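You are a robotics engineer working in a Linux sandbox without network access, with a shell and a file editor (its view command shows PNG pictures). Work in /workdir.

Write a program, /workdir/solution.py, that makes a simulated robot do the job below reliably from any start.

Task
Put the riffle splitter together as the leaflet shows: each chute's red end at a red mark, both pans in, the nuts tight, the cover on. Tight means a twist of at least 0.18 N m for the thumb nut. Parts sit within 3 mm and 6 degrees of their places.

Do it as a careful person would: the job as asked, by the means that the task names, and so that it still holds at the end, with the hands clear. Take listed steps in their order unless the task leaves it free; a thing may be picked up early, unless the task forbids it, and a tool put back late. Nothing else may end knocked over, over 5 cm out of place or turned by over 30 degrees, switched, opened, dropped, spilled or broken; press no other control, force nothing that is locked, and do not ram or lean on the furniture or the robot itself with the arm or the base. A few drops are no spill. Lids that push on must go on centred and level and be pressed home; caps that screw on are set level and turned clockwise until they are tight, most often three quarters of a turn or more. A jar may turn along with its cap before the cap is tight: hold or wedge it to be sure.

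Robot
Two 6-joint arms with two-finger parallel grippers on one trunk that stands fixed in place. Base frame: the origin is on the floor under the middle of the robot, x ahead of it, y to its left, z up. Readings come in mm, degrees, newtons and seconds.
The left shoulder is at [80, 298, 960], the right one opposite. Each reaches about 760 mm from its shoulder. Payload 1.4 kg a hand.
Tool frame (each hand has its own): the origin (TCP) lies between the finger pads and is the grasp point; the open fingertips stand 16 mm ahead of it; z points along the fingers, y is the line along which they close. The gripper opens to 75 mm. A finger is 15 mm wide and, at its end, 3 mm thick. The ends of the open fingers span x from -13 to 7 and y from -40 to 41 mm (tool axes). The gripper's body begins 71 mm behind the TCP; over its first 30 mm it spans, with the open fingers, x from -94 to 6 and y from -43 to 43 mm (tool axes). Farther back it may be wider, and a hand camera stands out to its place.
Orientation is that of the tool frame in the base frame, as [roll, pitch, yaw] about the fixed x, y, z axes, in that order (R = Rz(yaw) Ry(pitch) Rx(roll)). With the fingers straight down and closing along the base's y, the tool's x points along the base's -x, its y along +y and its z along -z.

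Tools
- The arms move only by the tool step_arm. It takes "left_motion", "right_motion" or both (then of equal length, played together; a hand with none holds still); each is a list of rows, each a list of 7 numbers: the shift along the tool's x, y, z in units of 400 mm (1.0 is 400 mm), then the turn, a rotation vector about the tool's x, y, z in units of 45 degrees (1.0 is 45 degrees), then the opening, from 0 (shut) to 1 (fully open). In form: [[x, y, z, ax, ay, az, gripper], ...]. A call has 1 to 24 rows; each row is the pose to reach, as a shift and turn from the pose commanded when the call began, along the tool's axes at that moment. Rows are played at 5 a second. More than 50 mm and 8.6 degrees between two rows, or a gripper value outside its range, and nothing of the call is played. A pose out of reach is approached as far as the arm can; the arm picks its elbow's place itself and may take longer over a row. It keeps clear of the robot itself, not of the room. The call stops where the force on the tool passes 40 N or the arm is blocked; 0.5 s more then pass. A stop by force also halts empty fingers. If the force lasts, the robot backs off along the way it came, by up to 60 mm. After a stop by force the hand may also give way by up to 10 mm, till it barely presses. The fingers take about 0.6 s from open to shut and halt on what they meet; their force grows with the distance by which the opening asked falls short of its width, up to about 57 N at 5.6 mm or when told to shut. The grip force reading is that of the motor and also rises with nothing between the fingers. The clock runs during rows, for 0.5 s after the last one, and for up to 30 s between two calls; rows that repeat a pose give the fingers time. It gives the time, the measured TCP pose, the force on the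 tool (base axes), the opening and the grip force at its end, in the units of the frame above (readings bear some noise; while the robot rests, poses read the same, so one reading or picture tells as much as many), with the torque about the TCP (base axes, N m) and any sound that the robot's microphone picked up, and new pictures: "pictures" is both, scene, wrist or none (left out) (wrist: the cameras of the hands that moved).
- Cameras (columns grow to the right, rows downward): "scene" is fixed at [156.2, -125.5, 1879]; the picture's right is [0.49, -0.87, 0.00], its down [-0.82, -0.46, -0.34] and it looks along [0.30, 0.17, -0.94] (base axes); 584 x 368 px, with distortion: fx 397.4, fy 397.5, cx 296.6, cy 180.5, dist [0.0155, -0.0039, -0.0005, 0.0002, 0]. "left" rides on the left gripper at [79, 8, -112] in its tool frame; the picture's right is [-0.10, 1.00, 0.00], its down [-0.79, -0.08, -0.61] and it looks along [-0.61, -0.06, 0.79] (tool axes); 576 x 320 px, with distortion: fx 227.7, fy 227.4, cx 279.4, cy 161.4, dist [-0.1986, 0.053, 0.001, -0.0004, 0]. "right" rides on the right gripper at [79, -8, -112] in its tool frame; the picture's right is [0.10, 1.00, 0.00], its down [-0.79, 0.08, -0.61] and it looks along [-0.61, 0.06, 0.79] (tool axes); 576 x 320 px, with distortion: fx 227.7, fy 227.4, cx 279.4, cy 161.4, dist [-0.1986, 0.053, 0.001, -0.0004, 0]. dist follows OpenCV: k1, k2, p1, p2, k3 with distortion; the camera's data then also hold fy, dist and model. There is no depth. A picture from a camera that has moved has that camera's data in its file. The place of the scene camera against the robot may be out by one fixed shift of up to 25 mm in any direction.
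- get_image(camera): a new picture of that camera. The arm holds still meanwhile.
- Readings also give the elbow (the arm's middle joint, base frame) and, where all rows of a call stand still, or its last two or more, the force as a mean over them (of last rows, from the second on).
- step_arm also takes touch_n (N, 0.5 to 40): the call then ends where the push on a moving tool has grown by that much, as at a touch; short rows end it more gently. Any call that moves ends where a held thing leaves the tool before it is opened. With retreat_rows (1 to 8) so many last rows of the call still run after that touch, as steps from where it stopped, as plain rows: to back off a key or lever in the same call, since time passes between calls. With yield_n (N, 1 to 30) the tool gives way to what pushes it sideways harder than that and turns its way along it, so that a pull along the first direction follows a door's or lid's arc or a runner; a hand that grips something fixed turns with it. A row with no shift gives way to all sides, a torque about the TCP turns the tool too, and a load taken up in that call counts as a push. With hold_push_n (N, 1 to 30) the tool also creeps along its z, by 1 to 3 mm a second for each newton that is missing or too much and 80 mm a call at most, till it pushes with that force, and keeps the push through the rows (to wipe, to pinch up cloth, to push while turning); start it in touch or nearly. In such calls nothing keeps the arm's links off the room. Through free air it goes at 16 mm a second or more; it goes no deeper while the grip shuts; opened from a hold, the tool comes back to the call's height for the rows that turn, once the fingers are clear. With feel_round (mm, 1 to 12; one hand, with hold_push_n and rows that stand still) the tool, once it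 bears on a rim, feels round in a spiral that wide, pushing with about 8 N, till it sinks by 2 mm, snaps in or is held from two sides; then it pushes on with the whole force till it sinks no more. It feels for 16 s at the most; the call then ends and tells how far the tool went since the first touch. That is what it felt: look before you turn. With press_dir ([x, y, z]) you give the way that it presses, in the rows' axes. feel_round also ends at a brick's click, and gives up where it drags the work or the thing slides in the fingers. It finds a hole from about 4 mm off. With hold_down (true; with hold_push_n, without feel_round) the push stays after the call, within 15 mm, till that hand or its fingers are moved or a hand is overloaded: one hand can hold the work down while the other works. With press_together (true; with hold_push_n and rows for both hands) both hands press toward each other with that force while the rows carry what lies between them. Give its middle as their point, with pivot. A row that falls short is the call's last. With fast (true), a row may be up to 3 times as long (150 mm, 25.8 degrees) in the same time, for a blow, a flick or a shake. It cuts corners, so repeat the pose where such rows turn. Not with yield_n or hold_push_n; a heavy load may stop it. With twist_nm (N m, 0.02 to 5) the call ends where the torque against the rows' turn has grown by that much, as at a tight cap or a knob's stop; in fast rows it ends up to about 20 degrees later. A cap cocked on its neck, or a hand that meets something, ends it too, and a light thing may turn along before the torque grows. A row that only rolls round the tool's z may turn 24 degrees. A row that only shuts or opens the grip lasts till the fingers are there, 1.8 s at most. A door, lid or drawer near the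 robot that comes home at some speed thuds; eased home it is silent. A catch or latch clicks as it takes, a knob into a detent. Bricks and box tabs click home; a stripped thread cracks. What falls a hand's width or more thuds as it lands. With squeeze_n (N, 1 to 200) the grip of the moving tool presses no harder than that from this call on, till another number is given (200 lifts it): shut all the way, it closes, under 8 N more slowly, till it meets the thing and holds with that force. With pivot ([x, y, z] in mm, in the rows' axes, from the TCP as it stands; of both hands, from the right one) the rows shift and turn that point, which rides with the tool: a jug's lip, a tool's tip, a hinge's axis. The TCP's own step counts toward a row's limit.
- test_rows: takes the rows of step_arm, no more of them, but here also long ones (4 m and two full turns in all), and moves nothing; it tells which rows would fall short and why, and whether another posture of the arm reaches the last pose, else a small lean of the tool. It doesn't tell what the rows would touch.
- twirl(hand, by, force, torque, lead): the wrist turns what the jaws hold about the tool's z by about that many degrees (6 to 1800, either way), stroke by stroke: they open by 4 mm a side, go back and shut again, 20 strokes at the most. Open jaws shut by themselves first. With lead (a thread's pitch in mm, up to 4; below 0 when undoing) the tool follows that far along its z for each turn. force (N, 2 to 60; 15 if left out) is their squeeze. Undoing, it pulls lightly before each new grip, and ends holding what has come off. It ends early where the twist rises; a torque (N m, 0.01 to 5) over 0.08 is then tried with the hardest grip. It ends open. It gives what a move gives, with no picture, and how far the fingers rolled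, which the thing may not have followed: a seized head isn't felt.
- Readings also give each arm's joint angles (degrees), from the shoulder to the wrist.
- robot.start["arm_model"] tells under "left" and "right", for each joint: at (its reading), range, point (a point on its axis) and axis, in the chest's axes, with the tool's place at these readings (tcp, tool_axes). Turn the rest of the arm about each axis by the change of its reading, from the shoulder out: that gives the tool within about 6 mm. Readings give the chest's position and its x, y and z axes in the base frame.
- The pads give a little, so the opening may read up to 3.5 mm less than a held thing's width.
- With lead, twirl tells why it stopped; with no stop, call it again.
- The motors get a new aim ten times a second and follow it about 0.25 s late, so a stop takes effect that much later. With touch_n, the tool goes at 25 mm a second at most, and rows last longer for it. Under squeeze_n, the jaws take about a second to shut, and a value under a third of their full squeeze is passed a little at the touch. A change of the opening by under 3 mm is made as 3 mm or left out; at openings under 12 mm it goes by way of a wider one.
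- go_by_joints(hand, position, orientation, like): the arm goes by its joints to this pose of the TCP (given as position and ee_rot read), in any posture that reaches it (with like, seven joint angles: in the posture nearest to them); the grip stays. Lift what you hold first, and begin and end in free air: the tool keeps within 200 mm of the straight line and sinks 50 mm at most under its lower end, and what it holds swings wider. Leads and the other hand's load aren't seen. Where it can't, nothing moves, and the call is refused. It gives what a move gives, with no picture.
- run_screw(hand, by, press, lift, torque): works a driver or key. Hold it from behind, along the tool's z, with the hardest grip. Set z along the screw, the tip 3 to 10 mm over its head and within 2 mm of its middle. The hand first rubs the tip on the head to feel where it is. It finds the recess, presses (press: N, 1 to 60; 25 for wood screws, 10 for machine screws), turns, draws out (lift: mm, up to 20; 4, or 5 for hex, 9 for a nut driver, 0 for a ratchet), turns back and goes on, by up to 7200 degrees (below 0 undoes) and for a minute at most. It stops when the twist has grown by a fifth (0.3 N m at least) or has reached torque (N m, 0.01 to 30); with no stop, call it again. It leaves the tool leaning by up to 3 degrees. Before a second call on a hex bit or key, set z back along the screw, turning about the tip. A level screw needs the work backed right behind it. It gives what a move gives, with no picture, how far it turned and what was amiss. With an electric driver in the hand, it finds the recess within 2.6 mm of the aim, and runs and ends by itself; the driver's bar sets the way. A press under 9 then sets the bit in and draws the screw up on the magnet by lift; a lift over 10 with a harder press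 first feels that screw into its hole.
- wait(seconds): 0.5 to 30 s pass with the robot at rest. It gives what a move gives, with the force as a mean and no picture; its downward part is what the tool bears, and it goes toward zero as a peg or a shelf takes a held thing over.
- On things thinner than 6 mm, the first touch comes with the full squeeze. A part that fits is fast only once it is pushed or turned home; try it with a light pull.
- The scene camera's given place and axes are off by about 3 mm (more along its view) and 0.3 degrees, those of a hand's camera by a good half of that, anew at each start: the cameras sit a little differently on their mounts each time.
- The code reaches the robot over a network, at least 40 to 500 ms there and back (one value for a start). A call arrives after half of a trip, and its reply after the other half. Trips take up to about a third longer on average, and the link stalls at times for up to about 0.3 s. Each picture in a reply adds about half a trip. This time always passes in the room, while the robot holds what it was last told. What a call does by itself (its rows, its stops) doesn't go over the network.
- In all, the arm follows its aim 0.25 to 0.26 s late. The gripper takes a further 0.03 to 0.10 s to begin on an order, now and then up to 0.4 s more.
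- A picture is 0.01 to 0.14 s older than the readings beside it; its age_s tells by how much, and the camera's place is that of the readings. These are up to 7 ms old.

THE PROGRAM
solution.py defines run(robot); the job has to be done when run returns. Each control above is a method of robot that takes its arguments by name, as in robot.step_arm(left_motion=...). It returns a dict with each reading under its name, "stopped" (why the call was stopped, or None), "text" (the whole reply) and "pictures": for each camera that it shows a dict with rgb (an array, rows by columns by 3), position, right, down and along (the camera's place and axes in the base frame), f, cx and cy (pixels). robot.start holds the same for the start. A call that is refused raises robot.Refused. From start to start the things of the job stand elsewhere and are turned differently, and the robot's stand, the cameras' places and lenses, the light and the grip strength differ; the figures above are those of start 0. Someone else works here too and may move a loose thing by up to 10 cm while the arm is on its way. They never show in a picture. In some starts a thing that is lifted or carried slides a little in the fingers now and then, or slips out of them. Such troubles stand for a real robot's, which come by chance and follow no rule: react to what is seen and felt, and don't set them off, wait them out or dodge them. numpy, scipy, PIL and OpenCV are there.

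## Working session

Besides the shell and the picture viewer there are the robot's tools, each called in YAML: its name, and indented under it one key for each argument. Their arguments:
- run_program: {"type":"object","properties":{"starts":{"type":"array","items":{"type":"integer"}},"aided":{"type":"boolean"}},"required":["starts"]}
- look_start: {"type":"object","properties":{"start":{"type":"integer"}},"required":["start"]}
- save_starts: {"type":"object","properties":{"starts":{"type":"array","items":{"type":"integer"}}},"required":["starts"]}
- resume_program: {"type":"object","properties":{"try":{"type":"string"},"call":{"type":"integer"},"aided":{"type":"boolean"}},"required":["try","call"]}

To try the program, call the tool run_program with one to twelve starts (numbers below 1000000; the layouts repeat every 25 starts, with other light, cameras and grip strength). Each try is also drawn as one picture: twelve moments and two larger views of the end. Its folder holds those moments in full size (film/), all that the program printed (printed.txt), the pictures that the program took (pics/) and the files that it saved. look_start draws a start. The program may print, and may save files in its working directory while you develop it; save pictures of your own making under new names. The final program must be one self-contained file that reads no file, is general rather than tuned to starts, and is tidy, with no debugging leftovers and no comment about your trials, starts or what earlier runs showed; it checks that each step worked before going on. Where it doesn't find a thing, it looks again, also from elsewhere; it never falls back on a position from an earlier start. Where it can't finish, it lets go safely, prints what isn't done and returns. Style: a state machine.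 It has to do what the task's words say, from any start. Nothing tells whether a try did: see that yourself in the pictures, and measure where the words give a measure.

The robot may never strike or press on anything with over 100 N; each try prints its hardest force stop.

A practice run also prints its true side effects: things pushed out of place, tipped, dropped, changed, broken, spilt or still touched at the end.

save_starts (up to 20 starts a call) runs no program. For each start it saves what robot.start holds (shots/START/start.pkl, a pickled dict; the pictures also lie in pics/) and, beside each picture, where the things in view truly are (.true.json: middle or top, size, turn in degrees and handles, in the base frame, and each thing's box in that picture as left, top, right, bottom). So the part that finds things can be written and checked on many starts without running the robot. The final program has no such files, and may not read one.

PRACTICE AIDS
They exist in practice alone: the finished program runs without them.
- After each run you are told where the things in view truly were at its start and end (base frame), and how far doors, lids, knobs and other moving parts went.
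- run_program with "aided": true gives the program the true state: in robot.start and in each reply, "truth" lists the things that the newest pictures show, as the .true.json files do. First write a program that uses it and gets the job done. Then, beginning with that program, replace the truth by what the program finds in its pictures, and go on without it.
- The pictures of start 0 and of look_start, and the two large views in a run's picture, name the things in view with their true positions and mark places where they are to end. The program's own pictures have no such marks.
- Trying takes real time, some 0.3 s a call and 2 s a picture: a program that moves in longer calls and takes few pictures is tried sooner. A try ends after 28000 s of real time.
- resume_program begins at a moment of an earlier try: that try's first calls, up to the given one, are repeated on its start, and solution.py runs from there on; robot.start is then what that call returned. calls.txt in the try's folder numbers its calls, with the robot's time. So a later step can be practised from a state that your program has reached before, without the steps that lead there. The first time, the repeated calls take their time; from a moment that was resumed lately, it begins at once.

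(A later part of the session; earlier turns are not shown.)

```bash
cd /workdir && sed -n 521,1010p built_v8.py
```

```text
            fingers = self.covered(mount, finger_corners(width, 1)) | self.covered(mount, finger_corners(width, -1))
            hand = fingers | self.covered(mount, corners_of((-94, 6), (-43, 43), (-58, -100)))
            grey = rgb[cv2.erode(fingers, np.ones((11, 11), np.uint8)) > 0].mean(0)
        self.rgb = rgb = rgb * (grey.mean() / grey)
        self.free = cv2.distanceTransform(1 - hand, cv2.DIST_L2, 3)
        self.light = cv2.GaussianBlur(100 * (rgb / 100) ** GAMMA, (0, 0), 0.5)
        self.materials = self.classify()

    def classify(self):
        """The material that each pixel looks like; paper and walls pass for steel."""
        r, g, b = cv2.split(cv2.GaussianBlur(self.rgb, (0, 0), 0.7))
        total = r + g + b + 15
        warm, red = (r - b) / total, (r - np.maximum(g, b)) / total
        brown = (warm > 0.1) & (red > 0.04) & (self.free > 3)
        bench_warm, bench_total = (np.median(a[brown]) if brown.any() else 0.0 for a in (warm, total))
        bench = (warm > 0.62 * bench_warm) & (red > 0.02) & (r - b > 0.42 * bench_warm * bench_total)
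        tests = [self.free < 2.5, red > 0.2, warm < -0.13, bench, total < 0.7 * bench_total]
        return np.select(tests, [NOTHING, RED, BLUE, BENCH, BLACK], STEEL).astype(np.uint8)

    def covered(self, mount, corners):
        """The pixels behind a convex piece of the hand."""
        seen = apply(inv(mount), np.linspace(corners[:, None], corners[None], 6).reshape(-1, 3))
        pixels = self.project(seen[seen[:, 2] > 0.4 * np.linalg.norm(seen, axis=1)])
        return cv2.fillConvexPoly(np.zeros(self.size[::-1], np.uint8), cv2.convexHull(pixels.round().astype(np.int32)), 1)

    def project(self, points):
        xy = points[:, :2] / np.maximum(points[:, 2:], 1e-3)
        x, y = xy.T
        k1, k2, p1, p2, k3 = self.dist
        r = x * x + y * y
        bent = xy * (1 + r * (k1 + r * (k2 + r * k3)))[:, None]
        bent += np.c_[2 * p1 * x * y + p2 * (r + 2 * x * x), p1 * (r + 2 * y * y) + 2 * p2 * x * y]
        return bent * np.diag(self.lens)[:2] + self.lens[:2, 2]

    def slopes(self, points):
        """Pixels per mm along the camera's axes."""
        return np.stack([(self.project(points + 0.1 * e) - self.project(points)) / 0.1 for e in np.eye(3)], -1)

    def rays(self, pixels):
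        xy = cv2.undistortPointsIter(np.asarray(pixels, float).reshape(-1, 1, 2), self.lens, self.dist, None, None,
                                     (cv2.TERM_CRITERIA_COUNT, 20, 0)).reshape(-1, 2)
        return unit(np.c_[xy, np.ones(len(xy))])

    def sample(self, image, pixels):
        return cv2.remap(image, pixels.astype(np.float32), None, cv2.INTER_LINEAR, borderMode=cv2.BORDER_REPLICATE)

    def material_at(self, pixels):
        return cv2.remap(self.materials, pixels.astype(np.float32), None, cv2.INTER_NEAREST)

    def open_at(self, pixels):
        """Whether pixels lie in the picture and clear of the hand."""
        inside = ((pixels > 2) & (pixels < np.array(self.size) - 3)).all(-1)
        return inside & (self.sample(self.free, np.clip(pixels, -1, 1e4).reshape(len(pixels), -1, 2))
                         .reshape(inside.shape) > 2.5)

    def responses(self, pixels, normals, kinds, reach, masked):
        """Offsets along the normals, and how much the picture looks like an edge of each kind there."""
        steps = np.arange(-reach - 3, reach + 3.1, 0.5)
        grid = pixels[:, None] + (steps + BLUR_BIAS[kinds, None])[..., None] * normals[:, None]
        along = normals[:, None, ::-1] * [1, -1]
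        colours = sum(self.sample(self.light, grid + k * along) for k in (-2, -0.7, 0.7, 2)) / 4
        level = (gaussian_filter1d(colours.mean(-1), 4, axis=1) + 10) * 1.76
        signal = np.einsum('nsc,nc->ns', colours, MIXES[kinds])
        soft = gaussian_filter1d(signal, 0.8, axis=1)
        ridge = np.minimum(gaussian_filter1d(signal, 1.6, axis=1, order=2) * -12,
                           3 * (soft - np.maximum(np.roll(soft, 4, 1), np.roll(soft, -4, 1))))
        step = gaussian_filter1d(signal, 1.4, axis=1, order=1) * -6
        response = np.select([kinds[:, None] == RIDGE, kinds[:, None] == RIM], [ridge, np.maximum(ridge, 0.7 * np.abs(step))], step) / level
        return steps, response * (self.open_at(grid) if masked else 1)

    def find_edges(self, pixels, normals, kinds, sigma, masked):
        """Offset along each normal, and strength, of the edge of that kind which is both strong and near."""
        steps, response = self.responses(pixels, normals, kinds, np.ceil(2.5 * sigma.max()), masked)
        offsets, left, middle, right = steps[6:-6], response[:, 5:-7], response[:, 6:-6], response[:, 7:-5]
        score = np.where((middle >= left) & (middle > right), np.sqrt(middle.clip(0, 0.6)), 0)
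        at = (score * np.exp(-0.5 * (offsets / sigma[:, None]) ** 2)).argmax(1)
        a, b, c, s = (v[np.arange(len(at)), at] for v in (left, middle, right, score))
        return offsets[at] + 0.25 * (a - c) / np.minimum(a - 2 * b + c, -1e-6) * (s > 0), b * (s > 0)


# ---------------------------------------------------------------- what is known, and how well
# One Kalman filter holds the bench's height, each arm's hidden errors and the pose of each part.
# Its coordinates are those of the base frame, but with z = 0 on the bench top.

BENCH_HEIGHT = 740.0                  # first guess
OFFSETS, DRIFT, MOUNT = slice(0, 6), slice(6, 12), slice(12, 18)
DRIFT_SIGMA = np.array([.2, .25, .3, .3, .3, .3])
BACKLASH = np.array([.15, .05, .05, .05, .11, .11])
BLOOM = 1.0                           # pixels by which a black outline may seem wider or narrower all round


class Limb:
    """The hidden errors of one arm and its camera."""

    def __init__(self, belief, sign, mount):
        self.belief, self.sign, self.given_mount = belief, sign, mount
        self.errors = np.zeros(18)
        self.index = belief.grow(spread(*[2.5] * 6, *DRIFT_SIGMA, 1.3, 1.3, 2.8, .2, .2, .2))
        self.q, self.slack = np.zeros(6), np.zeros(6)
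        belief.limbs.append(self)

    def read(self, q, heading):
        """Takes in new joint readings, reached in the directions of heading."""
        keep = np.exp(-np.linalg.norm(q - self.q) / 30)
        self.slack = np.clip(self.slack - heading * np.abs(q - self.q), -BACKLASH, BACKLASH)
        self.q = q
        self.errors[DRIFT] *= keep
        self.belief.loosen(self.index[DRIFT], spread(*DRIFT_SIGMA) * (1 - keep ** 2), keep)

    def hidden(self):
        """True joint angles less their readings."""
        return self.errors[OFFSETS] + self.errors[DRIFT] + self.slack

    def mount(self):
        return self.given_mount @ shift(*self.errors[MOUNT][:3]) @ turn(self.errors[MOUNT][3:])

    def where(self, q=None):
        return shift(z=-self.belief.height) @ chain(self.sign, (self.q if q is None else q) + self.hidden())[0]

    def joints(self, pose):
        """The readings at which the tool truly has this pose."""
        return joints_for(self.sign, shift(z=self.belief.height) @ pose) - self.hidden()

    def placed(self):
        """The tool's pose, and its twist for each entry of the state."""
        T, axes, points = chain(self.sign, self.q + self.hidden())
        rates = np.zeros((6, len(self.belief.cov)))
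        rates[2, 0] = -1
        rates[:, self.index[OFFSETS]] = rates[:, self.index[DRIFT]] = twists(axes, points - self.belief.height * EZ)
        return shift(z=-self.belief.height) @ T, rates

    def camera(self):
        T, rates = self.placed()
        T = T @ self.mount()
        rates[:, self.index[MOUNT]] = body_twists(T)
        return T, rates


def image_normals(view, local, points, tangents, outs):
    """Pixels of edge points, their outward normals in the picture, and how squarely each edge is seen."""
    seen = apply(local, points)
    pixels = view.project(seen)
    along = view.project(seen + tangents @ local[:3, :3].T) - pixels
    normals = unit(along[:, ::-1] * [1, -1])
    outward = np.sum((view.project(seen + outs @ local[:3, :3].T) - pixels) * normals, 1)
    return pixels, np.where(outward[:, None] < 0, -normals, normals), np.linalg.norm(along, axis=1) * seen[:, 2] / view.lens[0, 0]


class Part:
    """A part with its pose on its holder: the bench (None), a limb or another part."""
    masked = True

    def __init__(self, belief, kind, pose, cov, holder=None):
        self.belief, self.kind = belief, kind
        self.shape = SHAPES.get('toppled' if kind == 'chute' and tilt_of(pose) > 45 else kind)
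        self.holder, self.pose = holder, pose
        self.index = belief.grow(cov) if cov is not None else None
        self.match = self.shown = 0
        self.seat = self.source = None

    def where(self):
        return self.holder.where() @ self.pose if self.holder else self.pose

    def placed(self):
        T, rates = self.holder.placed() if self.holder else (np.eye(4), np.zeros((6, len(self.belief.cov))))
        T = T @ self.pose
        if self.index is not None:
            rates[:, self.index] = body_twists(T)
        return T, rates

    def put(self, holder, where, cov):
        self.holder, self.pose = holder, inv(holder.where()) @ where if holder else where
        self.belief.loosen(self.index, cov, 0)

    def unsettle(self, cov):
        """Adds doubt that is given at the tool for a held part, and else at the part's middle along the bench's axes."""
        pose = self.where()
        place = self.holder.where() if isinstance(self.holder, Limb) else shift(*apply(pose, self.shape.middle))
        self.belief.loosen(self.index, about(inv(pose) @ place, cov))

    def lies_flat(self):
        return self.kind == 'chute' and abs(self.where()[2, 1]) > 0.95

    def edges(self, view, camera):
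        """The edge points that the camera sees: their places on the part, normals in the picture and kinds."""
        local = inv(camera) @ self.where()
        eye = inv(local)[:3, 3]
        shape = SHAPES['flat'] if self.lies_flat() else self.shape
        points, tangents, outs, materials, kinds = shape.outline(eye, np.clip(np.linalg.norm(eye) / 40, 3, 9))
        pixels, normals, square = image_normals(view, local, points, tangents, outs)
        keep = (apply(local, points)[:, 2] > 30) & view.open_at(pixels) & (square > 0.2)
        keep &= apply(self.where(), points)[:, 2] > self.shape.foot
        points, pixels, normals, materials, kinds = (a[keep] for a in (points, pixels, normals, materials, kinds))
        if not len(points):
            return points, normals, kinds
        seen = apply(local, points)
        rays = np.vstack([unit(seen), view.rays(pixels + 2.2 * normals), view.rays(pixels - 1.2 * normals)])
        depth, material = (a.reshape(3, -1) for a in self.belief.cast(camera, rays, self.belief.parts))
        far, border = np.linalg.norm(seen, axis=1), kinds < 0
        kinds = np.where(border, np.where(materials == BLACK, DARK, self.shape.border), kinds)
        plain = (material[1] != materials) & (material[2] == materials) & ((kinds == DARK) | (BLUENESS[material[1]] > 0))
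        keep = (depth[0] > far - 3) & (depth[1] > far - 12) & (plain | ~border)
        flip = (kinds == HUE) & (BLUENESS[materials] < BLUENESS[material[1]])
        return points[keep], np.where(flip[:, None], -normals, normals)[keep], kinds[keep]

    def support(self, view, camera):
        """For each colour that the part brings into the picture, the share of its pixels that do show it."""
        seen = apply(inv(camera) @ self.where(), self.shape.skin)
        pixels = view.project(seen[seen[:, 2] > 0.5 * np.linalg.norm(seen, axis=1)]).clip(0, view.size)
        if len(pixels) < len(seen) / 3:
            return {}
        pixels = np.stack(np.meshgrid(*np.linspace(pixels.min(0), pixels.max(0), 44).T), -1)
        shown, area = view.material_at(pixels).ravel(), np.prod(pixels[1, 1] - pixels[0, 0])
        rays, others = view.rays(pixels), [part for part in self.belief.parts if part is not self]
        (behind, plain), (depth, own) = (self.belief.cast(camera, rays, parts) for parts in (others, [self]))
        counts = (depth < behind) & (shown != NOTHING) & (plain != NOTHING) & (COLOUR[own] != COLOUR[plain])
        chosen = {colour: counts & (COLOUR[own] == colour) for colour in (BLUE, STEEL, RED)}
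        return {colour: float(np.mean(COLOUR[shown[these]] == colour)) for colour, these in chosen.items()
                if these.sum() * area > (14 if colour == RED else 60)}


class Fingers(Part):
    """The open fingers' outline, which tells how the camera sits on the hand."""
    masked = False

    def __init__(self, limb, width):
        super().__init__(limb.belief, 'fingers', np.eye(4), None, limb)
        lines = (((6, 2.9, 12), (6, 6.65, -9), 1), ((6, 9.2, -17), (6, 17.9, -38), 1), ((-15.2, 0, 8), (-36.6, 0, -25), -1))
        self.lines = np.array([[(point + width / 2 * EY) * flip, unit(np.subtract(b, a)) * flip, out * EY * flip]
                               for a, b, out in lines for point in np.linspace(a, b, 9) for flip in (1, np.array([1, -1, 1]))])

    def edges(self, view, camera):
        normals = image_normals(view, inv(camera) @ self.where(), *self.lines.transpose(1, 0, 2))[1]
        return self.lines[:, 0], normals, np.full(len(normals), DARK)


class Belief:
    def __init__(self, height):
        self.height, self.cov = height, spread(20)
        self.limbs, self.parts, self.walls, self.unknown = [], [], [], []

    def grow(self, cov):
        old = len(self.cov)
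        self.cov = block_diag(self.cov, cov)
        return np.arange(old, len(self.cov))

    def loosen(self, index, cov, keep=1.0):
        self.cov[index] *= keep
        self.cov[:, index] *= keep
        self.cov[np.ix_(index, index)] += cov

    def add(self, kind, pose, cov):
        self.parts.append(Part(self, kind, pose, cov))
        return self.parts[-1]

    def save(self):
        return (self.height, [limb.errors.copy() for limb in self.limbs], [(part, part.pose) for part in self.parts],
                self.cov.copy())

    def restore(self, saved, change=None):
        self.height, self.cov, self.parts = saved[0], saved[3].copy(), [part for part, _ in saved[2]]
        change = np.zeros(len(self.cov)) if change is None else change
        self.height += change[0]
        for limb, errors in zip(self.limbs, saved[1]):
            limb.errors = errors + change[limb.index]
        for part, pose in saved[2]:
            part.pose = pose @ shift(*change[part.index[:3]]) @ turn(change[part.index[3:]])

    def cast(self, camera, rays, parts):
        """Depth and material along rays of the camera, with these parts on the bench."""
        down = -rays @ camera[2, :3]
        depth = np.where(down > 0.05, camera[2, 3] / np.maximum(down, 0.05) + 2, np.inf)
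        material = np.where(down > 0.05, BENCH, NOTHING)
        for shape, pose in self.walls + [(part.shape, part.where()) for part in parts]:
            local = inv(camera) @ pose
            near = np.flatnonzero(np.linalg.norm(np.cross(rays, apply(local, shape.middle)), axis=1) < shape.radius)
            if len(near):
                d, m = shape.cast(inv(local)[:3, 3], rays[near] @ local[:3, :3])
                front = d < depth[near]
                depth[near[front]], material[near[front]] = d[front], m[front]
        return depth, material

    @staticmethod
    def rows(view, camera, part, points, normals):
        """Where points of a part fall in the picture, and how their shifts along normals depend on the state."""
        pose, rates = part.placed()
        world = apply(pose, points)
        seen = apply(inv(camera[0]), world)
        pull = np.einsum('ni,nij->nj', normals, view.slopes(seen)) @ camera[0][:3, :3].T
        return view.project(seen), np.c_[pull, np.cross(world, pull) * np.radians(1)], rates - camera[1]

    def align(self, view, limb, frame):
        """Brings the frame's blue roughly onto the blue of a picture, from farther off than its edges would be found."""
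        pixels = np.stack(np.meshgrid(*[np.arange(0., size, 4) for size in view.size]), -1)
        blue = cv2.copyMakeBorder(np.float32([0, 1, -1, -1, -1, 0])[view.material_at(pixels)], *[25] * 4, cv2.BORDER_CONSTANT)
        for _ in range(2):
            camera = limb.camera()
            drawn = self.cast(camera[0], view.rays(pixels), [frame])[1].reshape(pixels.shape[:2]) == BLUE
            scores = cv2.matchTemplate(blue, drawn.astype(np.float32), cv2.TM_CCORR)
            miss = 4.0 * (np.array(cv2.minMaxLoc(scores)[3]) - 25)
            _, rows, rates = self.rows(view, camera, frame, np.tile([-30, 0, 20], (2, 1)), np.eye(2))
            rows = rows @ rates
            gain = self.cov @ rows.T @ np.linalg.inv(rows @ self.cov @ rows.T + spread(2, 2))
            self.restore(self.save(), gain @ miss)

    def leap(self, view, limb, parts):
        """Tries a grid of the three changes of state that move the picture most; gives the best and the doubt left."""
        camera, rates, fits = limb.camera(), [], []
        for part in parts:
            points, normals, kinds = part.edges(view, camera[0])
            if len(points) >= 4:
                pixels, rows, twist = self.rows(view, camera, part, points, normals)
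                rates.append(rows @ twist)
                fits.append(view.responses(pixels, normals, kinds, 22, part.masked)[1])
        if sum(map(len, rates)) < 12:
            return np.zeros(len(self.cov)), self.cov
        rates, fits = np.vstack(rates), gaussian_filter1d(np.sqrt(np.vstack(fits).clip(0, 0.4)), 1.5, axis=1)
        power, patterns = (a[..., -3:] for a in np.linalg.eigh(rates @ self.cov @ rates.T))
        ways = self.cov @ rates.T @ patterns / np.sqrt(power)
        moves = rates @ ways
        counts = np.clip(np.percentile(np.abs(moves), 85, axis=0) * 3.6, 1, 14).astype(int)
        grid = corners_of(*[np.linspace(-4, 4, 2 * count + 1) for count in counts])
        at = (2 * grid @ moves.T + fits.shape[1] / 2).astype(int).clip(0, fits.shape[1] - 1)
        scores = fits[np.arange(len(fits)), at].sum(1) - 0.05 * np.sqrt(len(fits)) * np.sum(grid ** 2, axis=1)
        return ways @ grid[scores.argmax()], self.cov - ways * (1 - (0.9 / counts) ** 2) @ ways.T

    def observe(self, view, limb, parts, rounds=4):
        """Fits the state to the edges of these parts in one picture; each part notes how well it matched."""
        saved, prior = self.save(), self.cov.copy()
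        change, rough = self.leap(view, limb, parts)
        self.restore(saved, change)
        cov = rough
        for step in range(rounds):
            found, camera = [], limb.camera()
            for part in parts:
                points, normals, kinds = part.edges(view, camera[0])
                part.shown, part.match = len(points), 0.0
                if len(points) < 4:
                    continue
                pixels, rows, rates = self.rows(view, camera, part, points, normals)
                wide, tight = (np.sqrt(np.sum(rows @ (rates @ c @ rates.T) * rows, 1).clip(0)) for c in (rough, cov))
                sigma = np.maximum(np.minimum(wide, 14) * 0.5 ** step, 2 * tight.clip(0.5, 7))
                offset, strength = view.find_edges(pixels, normals, kinds, sigma, part.masked)
                weight = np.clip(strength / 0.25, 0, 1) ** 2 * (strength > 0.06)
                part.match = float(np.mean((strength > 0.08) & (np.abs(offset) < 1.5)))
                found.append((part, points, normals, pixels + offset[:, None] * normals, weight, sigma, kinds == DARK))
            for _ in range(3):
                info, drive, camera = np.zeros_like(prior), np.zeros(len(prior)), limb.camera()
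                for part, points, normals, goals, weight, sigma, dark in found:
                    pixels, rows, rates = self.rows(view, camera, part, points, normals)
                    miss = np.sum((goals - pixels) * normals, 1)
                    w = weight / (1 + (miss / (0.8 * sigma)) ** 2) ** 2 / (1.0 + (0.5 * sigma) ** 2)
                    weighted = rows.T * w - np.outer(rows.T @ (w * dark), w * dark) / (w @ dark + BLOOM ** -2)
                    info += rates.T @ (weighted @ rows) @ rates
                    drive += rates.T @ (weighted @ miss)
                cov = np.linalg.solve(np.eye(len(prior)) + prior @ info, prior)
                change = cov @ (drive + info @ change)
                self.restore(saved, change)
        self.cov = (cov + cov.T) / 2


# ---------------------------------------------------------------- finding things
# Pictures are laid onto a grid on the bench top. A part shows there by the outline of its top.

CELL, CORNER, CELLS = 2.0, np.array([100.0, -850.0]), (425, 850)
GROUND = np.c_[np.indices(CELLS).reshape(2, -1).T * CELL + CORNER, np.zeros(np.prod(CELLS))]
ON_BENCH, TUMBLED = spread(2.5, 2.5, .1, .1, .1, 3), spread(3, 3, 1.5, 2.5, 2.5, 4)
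GREY_SHARE = dict(chute=0.33, nut=0.68, pan=0.88, hopper=0.85, cover=0.92)     # of a part's pixels, at the least
RED_SHARE = 0.42
OPEN = 1.5                                                                     # the least openness of a chute's open top
DOUBTFUL = dict(chute=0.3, nut=0.3, pan=0.72, hopper=0.4, cover=0.55)          # shares of a part's edge points that match

# A way to rest: the part's pose under the middle of its top, that top's outline and height, the materials
# that may show at the point anchor of the top, and the turns to try. Points in a plane are complex numbers.
Rest = namedtuple('Rest', 'pose outline height materials anchor yaws')


def oblong(x, y):
    """Points on a rectangle, and the doubled angles of their normals."""
    t, u = (np.linspace(-0.85, 0.85, int(np.clip(size / 4, 2, 8))) for size in (x, y))
    return np.r_[t * x + 1j * y, t * x - 1j * y, 1j * u * y + x, 1j * u * y - x], np.repeat([-1, 1], [2 * len(t), 2 * len(u)])


def circle(radius):
    ring = np.exp(2j * np.pi * np.arange(16) / 16)
    return radius * ring, ring ** 2


def lying(kind, turned, step=5):
    """The rest of a box-like part that has been turned over."""
    corners = apply(turned, [SHAPES[kind].low, SHAPES[kind].high])
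    x, y, z = np.abs(corners[1] - corners[0]) / 2
    return Rest(shift(*(z * EZ - corners.mean(0))) @ turned, oblong(x, y), 2 * z, (STEEL, BLACK), 0, np.arange(0, 360, step))


HALF_TURN = np.arange(-90, 90, 2.5)
UPRIGHT = dict(chute=Rest(SAME, oblong(25.5, 6.5), 50, (RED,), 22, np.arange(0, 360, 5)),
               pan=Rest(SAME, oblong(29, 86.4), 42, (STEEL, BLACK), 0, HALF_TURN),
               hopper=Rest(SAME, oblong(45, 93), 46, (STEEL, BLACK), 45, np.arange(0, 360, 2.5)),
               cover=Rest(SAME, oblong(47, 95), 9.5, (STEEL, BLACK), 0, HALF_TURN),
               nut=Rest(SAME, circle(13), 14, (BLACK,), 0, [0]))
TOPPLED = dict(chute=[lying('chute', turned) for turned in (rx(90), ry(90), ry(-90))],
               pan=[lying('pan', turned, 2.5) for turned in (ry(90), rx(180))], hopper=[], cover=[], nut=[])


class Overview:
    """A picture as seen from straight above: the material in each cell, and the direction of its edges."""

    def __init__(self, view, camera):
        self.eye = camera[:3, 3]
        seen = apply(inv(camera), GROUND)
        far = np.linalg.norm(seen, axis=1)
        pixels = view.project(seen).clip(-9, 1e4).reshape(*CELLS, 2)
        steep = (seen[:, 2] > 0.5 * far) & (self.eye[2] > 0.42 * far)
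        self.materials = view.material_at(pixels) * (steep.reshape(CELLS) & view.open_at(pixels))
        colours = np.log(view.sample(cv2.GaussianBlur(view.rgb, (0, 0), 0.6), pixels) + 8)
        slope = sum(way * cv2.Sobel(colours, -1, *order, scale=1 / 8) for way, order in ((1, (0, 1)), (1j, (1, 0))))
        field = np.mean(slope * slope, axis=2) * (self.materials != NOTHING)
        field /= np.abs(field) + 0.03 ** 2
        self.field = cv2.GaussianBlur(field.real, (0, 0), 0.7) + 1j * cv2.GaussianBlur(field.imag, (0, 0), 0.7)

    def outlines(self, rest, cells, level):
        """Poses of a part that has its anchor in one of these cells, best outline first, each with its score."""
        scale = self.eye[2] / (self.eye[2] - rest.height - level)
        points, normals = rest.outline
        scores = []
        for spin in np.exp(1j * np.radians(rest.yaws)):
            offsets = (points - rest.anchor) * spin * scale / CELL
            offsets = (offsets.real.round() * CELLS[1] + offsets.imag.round()).astype(int)
            found = self.field.take(cells[:, None] + offsets, mode='clip') * np.conj(normals * spin ** 2).astype(np.complex64)
            scores.append((found.real - 0.5 * np.abs(found.imag)).clip(-0.1).mean(1))
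        scores, places = np.array(scores), self.eye[:2] + (GROUND[cells, :2] - self.eye[:2]) / scale
        while scores.size and scores.max() > (0.3 if len(rest.yaws) > 1 else 0.42):
            i, j = np.unravel_index(scores.argmax(), scores.shape)
            yield scores[i, j], flat(*places[j], level, rest.yaws[i]) @ shift(-rest.anchor) @ rest.pose
            scores[np.ix_(np.abs(wrap(np.array(rest.yaws) - rest.yaws[i])) < 12, np.linalg.norm(places - places[j], axis=1) < 12)] = 0


def largest_patch(mask, closing):
    """Centre, half sizes and turn of the rectangle round the largest patch of cells; the turn is within 45 degrees."""
    mask = cv2.morphologyEx(mask.astype(np.uint8), cv2.MORPH_OPEN, np.ones((3, 3)))
    count, labels, stats, _ = cv2.connectedComponentsWithStats(cv2.morphologyEx(mask, cv2.MORPH_CLOSE, np.ones((closing, closing))))
    if count < 2:
        return None
    points = GROUND[labels.ravel() == 1 + stats[1:, cv2.CC_STAT_AREA].argmax(), :2]
    centre, size, angle = cv2.minAreaRect(points.astype(np.float32))
    yaw = wrap(angle, 90)
    return flat(*centre, 0, yaw), np.array(size if abs(wrap(angle - yaw, 180)) < 45 else size[::-1]) / 2


class Bench:
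    """The bench top as far as it has been seen; walls are taken to stand behind it and at its right end."""

    def __init__(self):
        self.seen, self.bare = np.zeros(CELLS), np.zeros(CELLS)
        self.pose, self.half = SAME, np.zeros(2)

    def add(self, overview):
        self.seen += overview.materials != NOTHING
        self.bare += overview.materials == BENCH
        self.pose, self.half = largest_patch(self.bare > 0.4 * self.seen, 9) or (self.pose, self.half)

    def inside(self, points):
        """How far each point lies from the nearest edge."""
        return (self.half - np.abs(apply(inv(self.pose), points)[..., :2])).min(-1)

    def walls(self):
        s, (x, y) = Shape(5000), self.half
        s.box((x, x + 200), (-y - 200, y + 900), (0, 900), NOTHING, False)
        s.box((-x - 900, x), (-y - 200, -y), (0, 900), NOTHING, False)
        return s, self.pose

    def leaflet(self, frame):
        """The leaflet, whose foot hides the bench behind the frame."""
        xs, ys = np.linspace(5, 100, 14), np.linspace(-200, 200, 28)
        outside, inside = (np.vstack([corners_of(-k * np.array([3, 9]), ys, (0,)),
                                      corners_of(xs, np.outer((1, -1), 211 + k * np.array([3, 9])).ravel(), (0,))]) for k in (1, -1))
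        points, signs = np.vstack([outside, inside]), np.repeat([1, -1], len(inside))
        places = apply(frame, corners_of(np.arange(100, 260, 2), np.arange(-150, 150, 4), (0,)))
        best = []
        for yaw in yaw_of(self.pose) + np.arange(-9, 9.1, 1.5):
            cells = (((places[:, None] + apply(rz(yaw), points))[..., :2] - CORNER) / CELL).round().astype(int)
            scores = (self.bare > 0).take(cells @ (CELLS[1], 1), mode='clip') @ signs
            best.append((scores.max(), *places[scores.argmax()], yaw))
        return SHAPES['leaflet'], flat(*max(best)[1:])


def backing(part, view, camera):
    """For each colour of a part that is in view, its support as a multiple of what is convincing."""
    return {colour: share / (RED_SHARE if colour == RED else GREY_SHARE[part.kind])
```

```bash
cd /workdir && sed -n 1011,1530p built_v8.py
```

```text
            for colour, share in part.support(view, camera).items()}


def plausible(part, view, camera):
    shares = backing(part, view, camera)
    return min(shares.values(), default=0) > 0.6 and (RED in shares or part.shape is not SHAPES['chute'])


def tell_corner(chute, view, camera, votes):
    """Turns a toppled chute so that its red corner is where red has shown, or else where the cameras have not seen.

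    There is a vote for each quarter turn from its present pose; the new votes are returned.
    """
    poses = [chute.pose @ shift(z=25) @ ry(90 * quarter) @ shift(z=-25) for quarter in range(4)]
    around = corners_of(np.arange(13, 32, 2), (-6, 0, 6), np.arange(38, 57, 2))
    for quarter, chute.pose in enumerate(poses):
        if RED in chute.support(view, camera):
            red = view.material_at(view.project(apply(inv(camera) @ chute.pose, around))[None]) == RED
            votes[quarter] += 1 if red.mean() > 0.04 else -0.5
    chute.put(None, poses[votes.argmax()], 0)
    chute.unsettle(TUMBLED / 4)
    return np.roll(votes, -votes.argmax())


def openness(belief, view, camera, pose):
    """How clearly a chute at pose shows an open top, by its thin rims or by an uneven look; None if that top is not in view."""
    points, normals, kinds = Part(belief, 'chute', pose, None).edges(view, camera)
    rims, local = kinds == RIDGE, inv(camera) @ pose
    if rims.sum() < 12:
        return None
    tries = (view.project(apply(local, points[rims] + y * EY)) for y in (-2, -1, 0, 1, 2))
    shown = max(np.mean(view.find_edges(pixels, normals[rims], kinds[rims], np.ones(len(pixels)), True)[1] > 0.08) for pixels in tries)
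    inside = view.project(apply(local, corners_of(np.linspace(-21, 15, 19), np.linspace(-4, 4, 5), (50,))))
    dark, bright = np.percentile(view.sample(view.light, inside[view.open_at(inside)][None]).mean(-1) + 5, (6, 94))
    return shown / 0.8 + np.log(bright / dark) / 1.2


def guesses(belief, bench, camera, overview, rest, level):
    """Scored poses for a part that rests in this way on something level, where nothing known accounts for the picture."""
    lattice = np.zeros(CELLS, bool)
    step = len(rest.materials)
    lattice[::step, ::step] = True
    fitting = np.isin(overview.materials, rest.materials)
    hidden = (overview.materials == NOTHING) & (cv2.dilate(fitting.astype(np.uint8), np.ones((31, 31))) > 0)
    cells = np.flatnonzero(lattice & (fitting | hidden & (np.abs(rest.outline[0]).max() > 60)))
    scale = 1 - (rest.height + level) / overview.eye[2]
    cells = cells[bench.inside(overview.eye + (GROUND[cells] - overview.eye) * scale) > -10]
    if tilt_of(rest.pose) > 45:                         # the grey floor beyond the bench's edge might pass for a toppled part
        cells = cells[bench.inside(GROUND[cells]) > 0]
    expected = belief.cast(camera, unit(apply(inv(camera), GROUND[cells])), belief.parts)[1]
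    return overview.outlines(rest, cells[~np.isin(expected, rest.materials)], level)


def prove(belief, view, limb, kind, pose, cov, least):
    """Adds and returns a part near pose, if its edges match at least that well and its colours do not speak against it."""
    saved = belief.save()
    part = belief.add(kind, pose, cov)
    belief.observe(view, limb, [part])
    shares = backing(part, view, limb.camera()[0])
    if kind == 'chute' and RED not in shares:           # a toppled chute may turn its red away, and then has to show all the better
        borne_out = part.shape is SHAPES['toppled'] and part.match > (0.8 if part.lies_flat() else 0.5) and shares.get(STEEL, 0) > 2.2
    else:
        borne_out = min(shares.values(), default=2) > 1
    if borne_out and part.match > least and part.shown >= (20 if tilt_of(pose) > 45 else 10):
        return part
    belief.restore(saved)


def detect(belief, bench, view, limb, overview, kind, rests, level=0.0):
    """Adds the parts of a kind that the picture shows and that are not yet known; returns them."""
    camera, added = limb.camera()[0], []
    options = [(*guess, rest) for rest in rests
               for guess in islice(guesses(belief, bench, camera, overview, rest, level), 6 * COUNTS[kind] + 4)]
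    for score, pose, rest in sorted(options, key=lambda option: -option[0]):
        others = belief.walls[1:] + [(part.shape, part.where()) for part in belief.parts]
        if sum(part.kind == kind for part in belief.parts) == COUNTS[kind]:
            break
        if clearance([(SHAPES[kind], shift(z=1) @ pose)], others, 0) > -3 and plausible(Part(belief, kind, pose, None), view, camera):
            doubt = about(inv(rest.pose), ON_BENCH if rest is UPRIGHT[kind] else TUMBLED)
            added.append(prove(belief, view, limb, kind, pose, doubt, max(0.4, 0.9 - score, DOUBTFUL[kind])))
    return list(filter(None, added))


# ---------------------------------------------------------------- ways to hold each part
# A grip is the tool's pose on the part, the width between the pads, the opening to come with, a cost, whether it will
# do for fitting the part or only for moving it about the bench, and by how much the fingers push it aside as they close.

Grip = namedtuple('Grip', 'pose width opening cost fitting aside', defaults=[0.0])
FINGERTIP = 16.0


def hold(tip, yaw, lean, roll=0.0):
    """Tool pose with the middle of the fingertips at tip; a lean points the fingers away from the camera."""
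    return shift(*tip) @ rz(yaw) @ rx(roll) @ ry(-lean) @ DOWN @ shift(z=-FINGERTIP)


def both_ways(grips):
    return grips + [grip._replace(pose=rz(180) @ grip.pose) for grip in grips]


def chute_grips():
    leans = (-45, -30, -15, 0, 10, 20, 30, 38, 45, 55)
    faces = [Grip(hold((x, 0, 36 + abs(lean) / 8), 0, lean), 14.5, opening, abs(lean - 10) / 30 + abs(x) / 15 + (opening < 30) / 2, True)
             for lean in leans for x in (0, -12) for opening in (34, 26)]
    ends = [Grip(hold((0, 0, 36 + abs(lean) / 8), 90, lean), 52, 68, 1 + abs(lean) / 30, False) for lean in leans]
    on_end = [Grip(shift(z=25) @ ry(way) @ hold((0, 0, 10 + lean / 8), 0, lean), 14.5, 34, 1 + lean / 40, False)
              for way in (90, -90) for lean in (0, 15, 30, 44)]
    on_side = [Grip(shift(z=25) @ rx(90) @ hold((0, 0, lean / 8 - 4), yaw, lean), 51.5, 68, 1 + lean / 40, False)
               for yaw in range(0, 360, 90) for lean in (0, 15, 30, 44)]
    side_to_upright = [Grip(hold((0, 2, 42), 90, lean), 52, 68, 1.5, False) for lean in (-46, -50)]
    return both_ways(faces + ends + on_end + on_side + side_to_upright)


def pan_grips():
    leans = (0, 8, 15, 22, 30, 38, 45, 52)
    ends = [Grip(hold((x, y, 24), 0, lean), 2, 22, lean / 60 + abs(x) / 30, True)
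            for lean in leans for x in (-12, 0, 10, 16) for y in (86.4, -86.4)]
    sides = [Grip(hold((x, y, 24), 90, lean), 2, 22, 0.5 + lean / 60 + abs(y) / 100, False)
             for lean in leans for x in (29, -29) for y in (-60, -30, 0, 30, 60)]
    return both_ways(ends + sides)


def hopper_grips():
    return both_ways([Grip(hold((x, y, 24), 0, lean), 2, 22, abs(lean - 10) / 40 + abs(x) / 30, True)
                      for lean in (0, 10, 18, 26, 34) for x in (0, -12) for y in (93.1, -93.1)])


def round_hold(low, yaw, lean):
    """Tool pose on an upright knob, with the fingertips down to the height low."""
    return rz(yaw) @ hold((lean / 10, 0, low + lean / 8), 0, lean)


def round_grips(low, width):
    return [Grip(round_hold(low, yaw, lean), width, width + 18, abs(lean - 10) / 40, True)
            for lean in (0, 10, 20, 28, 35, 41, 46, 50) for yaw in range(0, 360, 15)]


def nut_grips():
    """Besides the plain ones, grips that fetch a nut from the end of the reach or from beside something."""
    slants = {(k * roll, -k * aside) for roll, aside in ((0, 0), (0, 7), (7, 0), (7, 7), (7, 12), (11, 7), (14, 3)) for k in (1, -1)}
    return round_grips(4, 26) + [
        Grip(hold((lean / 10, 0, 4 + lean / 8 + roll ** 2 / 70 + abs(roll * aside) / 90), yaw, lean, roll) @ shift(y=aside), 26,
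             35 + 2 * abs(aside), 1.5 + (roll / 8) ** 2 + abs(aside) / 10, False, aside)
        for lean in (30, 38, 42, 45, 48, 51) for yaw in range(-24, 25, 4) for roll, aside in sorted(slants)]


GRIPS = dict(chute=chute_grips(), pan=pan_grips(), hopper=hopper_grips(), nut=nut_grips(), cover=round_grips(18, 25))


# ---------------------------------------------------------------- moving an arm
# Each joint trails its command by a sag, and by a play against the way it last moved; commands lead by as much.
# Both have a fixed part (degrees) and one that grows with the lever of the hand's weight (degrees per metre).

SAG = np.array([[0, .18, -.35, 0, .03, -.03], [0, .84, -.87, 1.07, 1.4, 0]])
PLAY = np.array([[.28, .17, .39, .58, .59, .61], [0, 2.87, 1.43, 3.32, 7.88, 0]])
ROUGH = np.array([.1, .22, .32, .28, .13, .14])             # degrees by which the lag varies from move to move
STIFFNESS = np.radians([80, 80, 80, 10, 10, 10])            # N m per degree
HAND_MIDDLE = (-30, 0, -110)
WEIGHT = dict(chute=.75, pan=2.05, hopper=3.2, cover=1.7, nut=.1)       # N
RUB_PRESS, RUB_ROWS = 1.8, 22                               # N, and rows between two checks
JOINT_SETS = [np.array(chosen, bool) for chosen in product((0, 1), repeat=6)][1:]
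DETOURS = ((30, 0, 0), (55, 0, 0), (100, 0, 0), (45, 25, 0), (70, 45, 0), (130, 70, 0), (20, 70, 0), (190, 130, 0),
           (25, 0, 70), (25, 0, -70), (40, 30, 120), (40, 30, -120))                  # up, back, to the left
FULL_WIDTH = 75.0


class Trouble(Exception):
    """A step did not work out; the scene has to be looked at again."""


class Stopped(Trouble):
    """The robot ended a move early."""


def read_pose(reply, side):
    T = shift(*reply[side + '_position'])
    T[:3, :3] = Rotation.from_euler('xyz', reply[side + '_ee_rot'], degrees=True).as_matrix()
    return T


def camera_pose(picture):
    T = shift(*picture['position'])
    T[:3, :3] = Rotation.from_matrix(np.array([picture['right'], picture['down'], picture['along']]).T).as_matrix()
    return T


def blend(A, B, share):
    return nudge(A, gap(A, B) * share)


def eased(count):
    """Shares of a way that starts briskly and ends slowly."""
    t = np.arange(1, count + 1) / count
    return t * (1 + t - t * t) if count > 2 else t


class Arm(Limb):
    def __init__(self, robot, belief, side):
        self.robot, self.side = robot, side
        mount = inv(read_pose(robot.start, side)) @ camera_pose(robot.start['pictures'][side])
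        super().__init__(belief, 1 if side == 'left' else -1, mount)
        self.heading, self.trim, self.chance = np.zeros(6), np.zeros(6), np.random.default_rng(0)
        self.take(robot.start)
        self.command, self.opening = self.q.copy(), self.width
        self.parked, self.fixed, self.strained, self.grip = False, False, False, None

    # -- talking to the robot

    def take(self, reply):
        q = joints_for(self.sign, read_pose(reply, self.side))
        listed = np.array(reply[self.side + '_joint angles'], float)[[0, 1, 3, 4, 5, 6]]
        self.read(q if np.abs(q - listed).max() < 1 else listed, self.heading)
        self.width, self.reply = reply[self.side + '_width'], reply
        self.picture = (reply.get('pictures') or {}).get(self.side)

    def view(self):
        picture = self.picture or self.robot.get_image(camera=self.side)['pictures'][self.side]
        self.picture = None
        return View(picture, self.mount(), self.width)

    def send(self, rows, look=False, **options):
        """Plays rows, each a joint command and an opening; long ones are split."""
        rows = [(np.clip(command, LIMITS[:, 0] + 1, LIMITS[:, 1] - 1), opening) for command, opening in rows]
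        while rows:
            back, motion, last = inv(chain(self.sign, self.command)[0]), [], self.command
            while rows and len(motion) < 24:
                command, opening = rows[0]
                step = gap(chain(self.sign, last)[0], chain(self.sign, command)[0])
                count = int(max(np.linalg.norm(step[:3]) / 44, np.linalg.norm(step[3:]) / 7.6)) + 1
                last, rows = last + (command - last) / count, rows[count == 1:]
                T = back @ chain(self.sign, last)[0]
                motion.append(np.r_[T[:3, 3] / 400, rotvec(T) / 45, min(opening / FULL_WIDTH, 1)].tolist())
            if look and not rows:
                options['pictures'] = 'wrist'
            reply = self.robot.step_arm(**{self.side + '_motion': motion}, **options)
            self.command, self.opening = last, opening
            for arm in self.belief.limbs:
                arm.take(reply)
            if reply['stopped']:
                self.command, self.trim = self.q.copy(), np.zeros(6)
                raise Stopped('the %s arm stopped: %s' % (self.side, reply['stopped']))
            if any('out of reach' in key for key in reply):            # the robot has given up its aim and just holds the arm
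                self.command = self.q + self.sag(self.q)
                if np.abs(last - self.q).max() > 9:
                    raise Stopped('the %s arm falls short' % self.side)

    def levers(self, q, point):
        """The lever in metres about each joint of a weight at this point of the tool."""
        tool, axes, points = chain(self.sign, q)
        return np.sum(axes * np.cross(apply(tool, point) - points, EZ), 1) / 1000

    def sag(self, q):
        return SAG[0] + SAG[1] * self.levers(q, HAND_MIDDLE)

    def lag(self, q, heading):
        load, own = self.load(), self.levers(q, HAND_MIDDLE)
        bend = WEIGHT[load.kind] * self.levers(q, apply(load.pose, load.shape.middle)) / STIFFNESS if load else 0
        return self.trim + bend + SAG[0] + SAG[1] * own + heading * (PLAY[0] + PLAY[1] * np.abs(own) + 0.1 * np.abs(bend))

    def finger_rows(self, opening):
        """Rows that work the fingers alone; before they let go, the arm stops pressing and bearing."""
        if self.opening < 1 and self.width > 0.9 and opening > 0:
            return [(self.q + self.sag(self.q), width) for width in (0, 0, opening)]
        return [(self.command, opening)]

    def fingers(self, opening, **options):
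        self.send(self.finger_rows(opening), **options)

    def follow(self, path, opening=None, fingers=None, free=True, press=0.0, **options):
        """Leads the joints through the readings of path, and by press beyond; free says that nothing is touched at its end.

        The fingers go to opening on the way, or to fingers before it.
        """
        lead = [] if fingers is None else self.finger_rows(fingers)
        opening = next(value for value in (fingers, opening, self.opening) if value is not None)
        before, slack = self.q, self.q + self.lag(self.q, 0.8 * self.heading) if self.strained else self.command
        at, command, commands, first = before, slack, [], np.zeros(6)
        for q in path:
            moving = np.abs(q - at) > 0.03
            self.heading = np.where(moving, np.sign(q - at), self.heading)
            first = np.where((first == 0) & moving, self.heading, first) if len(commands) < 3 else first
            command, at = np.where(moving, q + self.lag(q, self.heading), command), np.where(moving, q, at)
            commands.append(command)
        taut = before + self.lag(before, 0.8 * first)
        taut, self.strained = np.where(first * (taut - slack) > 0, taut, slack), not free
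        self.send(lead + [(command + press, opening) for command in [taut] + commands + commands[-1:]], **options)
        self.learn(self.q - before, free)

    def learn(self, moved, free):
        """Takes what a free move fell short as lag, and after a long move partly as an error in the command itself."""
        keep = np.exp(-np.linalg.norm(moved) / 25)
        self.trim = self.trim * keep
        if free:
            miss = self.command - self.q - self.lag(self.q, self.heading)
            miss *= (moved * self.heading > 0.03) | (miss * self.heading > 0)
            error = (1 - keep) * (0.06 * miss + 0.6 * (miss - miss.clip(-1, 1)))
            self.command = self.command - error
            self.trim += 0.35 * (miss - error).clip(-0.8, 0.8)

    # -- what the hand may meet

    def load(self):
        return next((part for part in self.belief.parts if part.holder is self), None)

    def gripping(self):
        """Whether the shut fingers are as far apart as the grip is wide."""
        return max(0.9, self.grip.width - 4.5) < self.width < self.grip.width + 2.5

    def pieces(self, pose, width):
        load = self.load()
        return hand_pieces(self.sign, pose, width) + ([(load.shape, pose @ load.pose)] if load else [])

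    def obstacles(self, alone=False):
        others = [piece for arm in self.belief.limbs if arm is not self and not alone for piece in arm.pieces(arm.where(), arm.width)]
        parts = [(part.shape, part.where()) for part in self.belief.parts if not isinstance(part.holder, Limb)]
        return others + parts + self.belief.walls + self.belief.unknown

    def room(self, poses):
        return joint_room(self.joints(poses))

    # -- long ways

    def leg(self, a, b, pace):
        """Readings from a to b, about pace mm apart."""
        way = gap(self.where(a), self.where(b))
        count = int(max(np.linalg.norm(way[:3]), 5 * np.linalg.norm(way[3:]), 4 * np.abs(b - a).max()) / pace) + 1
        return [a + (b - a) * share for share in eased(count)]

    def waypoints(self, goal):
        """Readings to choose a way from, and for each the end (0 or 1) that it is a short step from."""
        nodes, ends = [self.q, goal], [-1, -1]
        for end in (0, 1):
            pose = self.where(nodes[end])
            home = unit([*(np.array([60, 300 * self.sign]) - pose[:2, 3]), 0])
            for up, back, aside in DETOURS:
                nodes.append(self.joints(shift(*(home * back + up * EZ + aside * EY)) @ pose))
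                ends.append(end)
        for share, rise in self.chance.uniform((0, 20), (1, 200), (70, 2)):
            between = self.where(self.q + (goal - self.q) * share)
            nodes.append(self.joints(nudge(between, self.chance.normal((-rise / 2, 0, rise, 0, 0, 0), (50, 40, 0, 5, 10, 12)))))
            ends.append(-1)
        keep = [i for i, q in enumerate(nodes) if i < 2 or joint_room(q) > 1.5]
        return np.array([nodes[i] for i in keep]), np.array(ends)[keep]

    def route(self, goal, width):
        """Readings along the shortest way to goal that keeps clear of everything."""
        obstacles, width = self.obstacles(), max(width, self.width)

        def room(q, enough):
            return clearance(self.pieces(self.where(q), width), obstacles, enough)

        def clear(a, b, margin):
            steps = self.leg(a, b, 16)[:-1]
            return all(room(q, margin) >= margin for q in steps[2::4] + steps[::4] + steps[1::2])

        for wanted in (22, 14, 14, 8, 8):
            nodes, ends = self.waypoints(goal)
            rooms = np.array([room(q, wanted) for q in nodes])
            margins = np.full((len(nodes), len(nodes)), float(wanted))
            for end in (0, 1):
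                margins[end, ends == end] = margins[ends == end, end] = min(rooms[end], 14) - 3
            if np.abs(goal - self.q).max() < 8:
                margins[0, 1] = min(*rooms[:2], 14) - 3
            costs = np.linalg.norm((nodes[:, None] - nodes) * (7, 6, 5, 4, 3, 3), axis=2) + 40
            costs[np.minimum.outer(rooms, rooms) < margins] = 0
            known = set()
            for _ in range(120):
                onward = dijkstra(costs.T, indices=1, return_predecessors=True)[1]
                if onward[0] < 0:
                    break
                legs = [(0, onward[0])]
                while legs[-1][1] != 1:
                    legs.append((legs[-1][1], onward[legs[-1][1]]))
                for i, j in set(legs) - known:
                    if not clear(nodes[i], nodes[j], margins[i, j]):
                        costs[i, j] = 0
                        break
                    known.add((i, j))
                else:
                    return [q for i, j in legs for q in self.leg(nodes[i], nodes[j], 36)]
        raise Trouble('no free way for the %s arm' % self.side)

    def viewpoint(self, point, yaw, lean, distance, alone=False):
        """The free pose that points the fingers at point most nearly in this way; alone, if the other arm will make room."""
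        obstacles = self.obstacles(alone)
        options = product(range(-90, 91, 15), range(0, 56, 8), (1, 1.3, 1.7, 2.2))
        for y, l, k in sorted(options, key=lambda o: abs(o[0] - yaw) / 30 + abs(o[1] - lean) / 15 + 2 * o[2]):
            pose = hold(point, y, l) @ shift(z=-k * distance)
            if self.room(pose) > 4 and clearance(self.pieces(pose, self.width), obstacles, 28) >= 28:
                return pose
        raise Trouble('no place for the %s camera' % self.side)

    def travel(self, pose, opening=None, look=False):
        if self.room(pose) < 0:
            raise Trouble("out of the %s arm's reach" % self.side)
        path = self.route(self.joints(pose), opening or 0)
        self.parked = False
        self.follow(path, opening, look=look)

    def park(self):
        if not self.parked:
            self.travel(hold((250, 420 * self.sign, 250), 0, 0))
            self.parked = True

    # -- short ways

    def glide(self, goal, pace=6, **options):
        """Goes straight to goal, about pace mm a row, or as far as the arm reaches."""
        here = self.where()
        way = gap(here, goal)
        count = int(max(np.linalg.norm(way[:3]), np.linalg.norm(way[3:]) * 4) / pace) + 1
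        path = list(takewhile(lambda q: joint_room(q) > 0, (self.joints(blend(here, goal, s)) for s in eased(count))))
        self.follow(path or [self.q], **options)

    def rise(self, height, **options):
        """Goes straight up, drawing back only as far as the reach demands."""
        here = self.where()
        home = unit([*(np.array([60, 300 * self.sign]) - here[:2, 3]), 0])
        goals = [shift(*(home * back + height * EZ)) @ here for back in (0, 3, 6, 10, 15, 25)]
        self.glide(next((goal for goal in goals if self.room(goal) > 1), goals[0]), 8, **options)


class Guide:
    """Steers a pose that rides on the tool, or on the part in it, to goals that are given on another part."""

    def __init__(self, arm, carrier, point, base, tolerance):
        self.arm, self.carrier, self.point, self.base, self.tolerance = arm, carrier, point, base, np.array(tolerance)

    def where(self):
        return inv(self.base.where()) @ self.carrier.where() @ self.point

    def tool(self, goal):
        return self.base.where() @ goal @ inv(self.carrier.where() @ self.point) @ self.arm.where()

    def miss(self, goal):
        """The way to goal, along the goal's axes."""
        return gap(inv(goal) @ self.where(), SAME)

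    def outlook(self, goal, q):
        """The miss that is left at the readings q, and how it shrinks with each joint, both in tolerances."""
        arm, local = self.arm, inv(self.base.where() @ goal)
        pose = local @ arm.where(q) @ inv(arm.where()) @ self.carrier.where() @ self.point
        _, axes, points = chain(arm.sign, q + arm.hidden())
        rates = twists(axes @ local[:3, :3].T, apply(local, points - arm.belief.height * EZ) - pose[:3, 3])
        return gap(pose, SAME) / self.tolerance, rates / self.tolerance[:, None]

    def steer(self, goal, **options):
        """One short step to goal, made with those joints that promise to end nearest to it."""
        def solve(miss, rates, chosen):
            rates = rates * chosen
            return np.linalg.solve(rates.T @ rates + 0.005 * np.eye(6), rates.T @ miss)

        def cost(miss, step):
            return miss @ miss + np.sum((rates * ROUGH * np.where(step * arm.heading > 0, 0.3, 0.7) * (step != 0)) ** 2)

        arm = self.arm
        wanted, rates = self.outlook(goal, arm.q)
        steps = sorted((solve(wanted, rates, chosen) for chosen in JOINT_SETS), key=lambda step: cost(wanted - rates @ step, step))
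        steps = [step + solve(*self.outlook(goal, arm.q + step), step != 0) for step in steps[:6]] + steps
        steps = list(islice((step for step in steps if joint_room(arm.q + step) > 0), 6)) or [np.zeros(6)]
        best = min(steps, key=lambda step: cost(self.outlook(goal, arm.q + step)[0], step))
        arm.follow(arm.leg(arm.q, arm.q + best, 2.5), **options)

    def height(self):
        return self.where()[2, 3]

    def settle(self, goal, slack, tries=5):
        """Steers until each part of the miss is within slack."""
        for _ in range(tries):
            if np.all(np.abs(self.miss(goal)) < slack):
                break
            self.steer(goal)

    def trace(self, goals, **options):
        """Passes through goals, one a row."""
        path = [self.arm.joints(self.tool(goal)) for goal in goals]
        self.arm.follow([q for q in path if joint_room(q) > 0] or [self.arm.q], **options)

    def slide(self, goals, **options):
        """Passes through goals in small steps, in touch with something."""
        legs = [(a, b, int(np.linalg.norm(gap(a, b) * (1, 1, 1, 2.5, 1, 2.5)) / 3) + 2) for a, b in zip([self.where(), *goals], goals)]
        self.trace([blend(a, b, share) for a, b, count in legs for share in np.linspace(0, 1, count)[1:]], free=False, **options)

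    def rub(self, at, sweep, depth, calls=2):
        """Presses lightly and sweeps over at(slow, fast), as far either way as sweep says, until it is below depth."""
        point = (inv(self.arm.where()) @ self.carrier.where() @ self.point)[:3, 3]
        press = -RUB_PRESS * self.arm.levers(self.arm.q, point) / STIFFNESS
        for angles in np.linspace(0, 2 * np.pi, calls * RUB_ROWS).reshape(calls, -1):
            if self.height() < depth:
                break
            slow, fast = np.arcsin(np.sin(angles)) * 2 / np.pi, np.sin((3 * calls + 0.5) * angles)
            self.trace([at(*offsets) for offsets in np.c_[slow, fast] * sweep], free=False, press=press)


# ---------------------------------------------------------------- choosing the next move
# A seat is a place on the frame; poses are the ways in which a part may lie in it. A move takes a part
# with one arm and grip to a goal: one of a seat's poses, or (with no seat) a place on the bench from
# which it can be taken anew. A pan may be set down short of its seat by along, and is then pushed home.


class Seat:
    def __init__(self, name, kind, poses):
        self.name, self.kind, self.poses = name, kind, poses


Move = namedtuple('Move', 'cost part arm grip seat goal along')
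Push = namedtuple('Push', 'cost arm tip place drag tools')   # the fingertips' leading edge, its goal, its way sideways; the tool's way
HOVER = 36.0
PAN_BACK, PAN_NEAR, PAN_SHORT = 10.0, 20.0, 78.0
PUSH_OPENING = 6.0
RELEASE = 14.0        # by which the fingers open to let go of a fitted part


def leaflet_steps(far_first):
    """The seats in the leaflet's order; those of one step may be filled in any order."""
    chutes = [[Seat('chute %d' % (i + 1), 'chute', [flat(0, SLOT_PITCH * (4.5 - i), SLOT_FLOOR, 180 * (i % 2))])
               for i in range(first, 10, 2)] for first in ((0, 1) if far_first else (1, 0))]
    pans = [Seat(name, 'pan', [flat(k * BAY_X, 0, PLATE_TOP, yaw) for yaw in (0, 180)]) for name, k in (('far pan', 1), ('near pan', -1))]
    nuts = [Seat(name, 'nut', [flat(0, k * STUD_Y, NUT_LOOSE, yaw) for yaw in range(0, 360, 15)])
            for name, k in (('left nut', 1), ('right nut', -1))]
```

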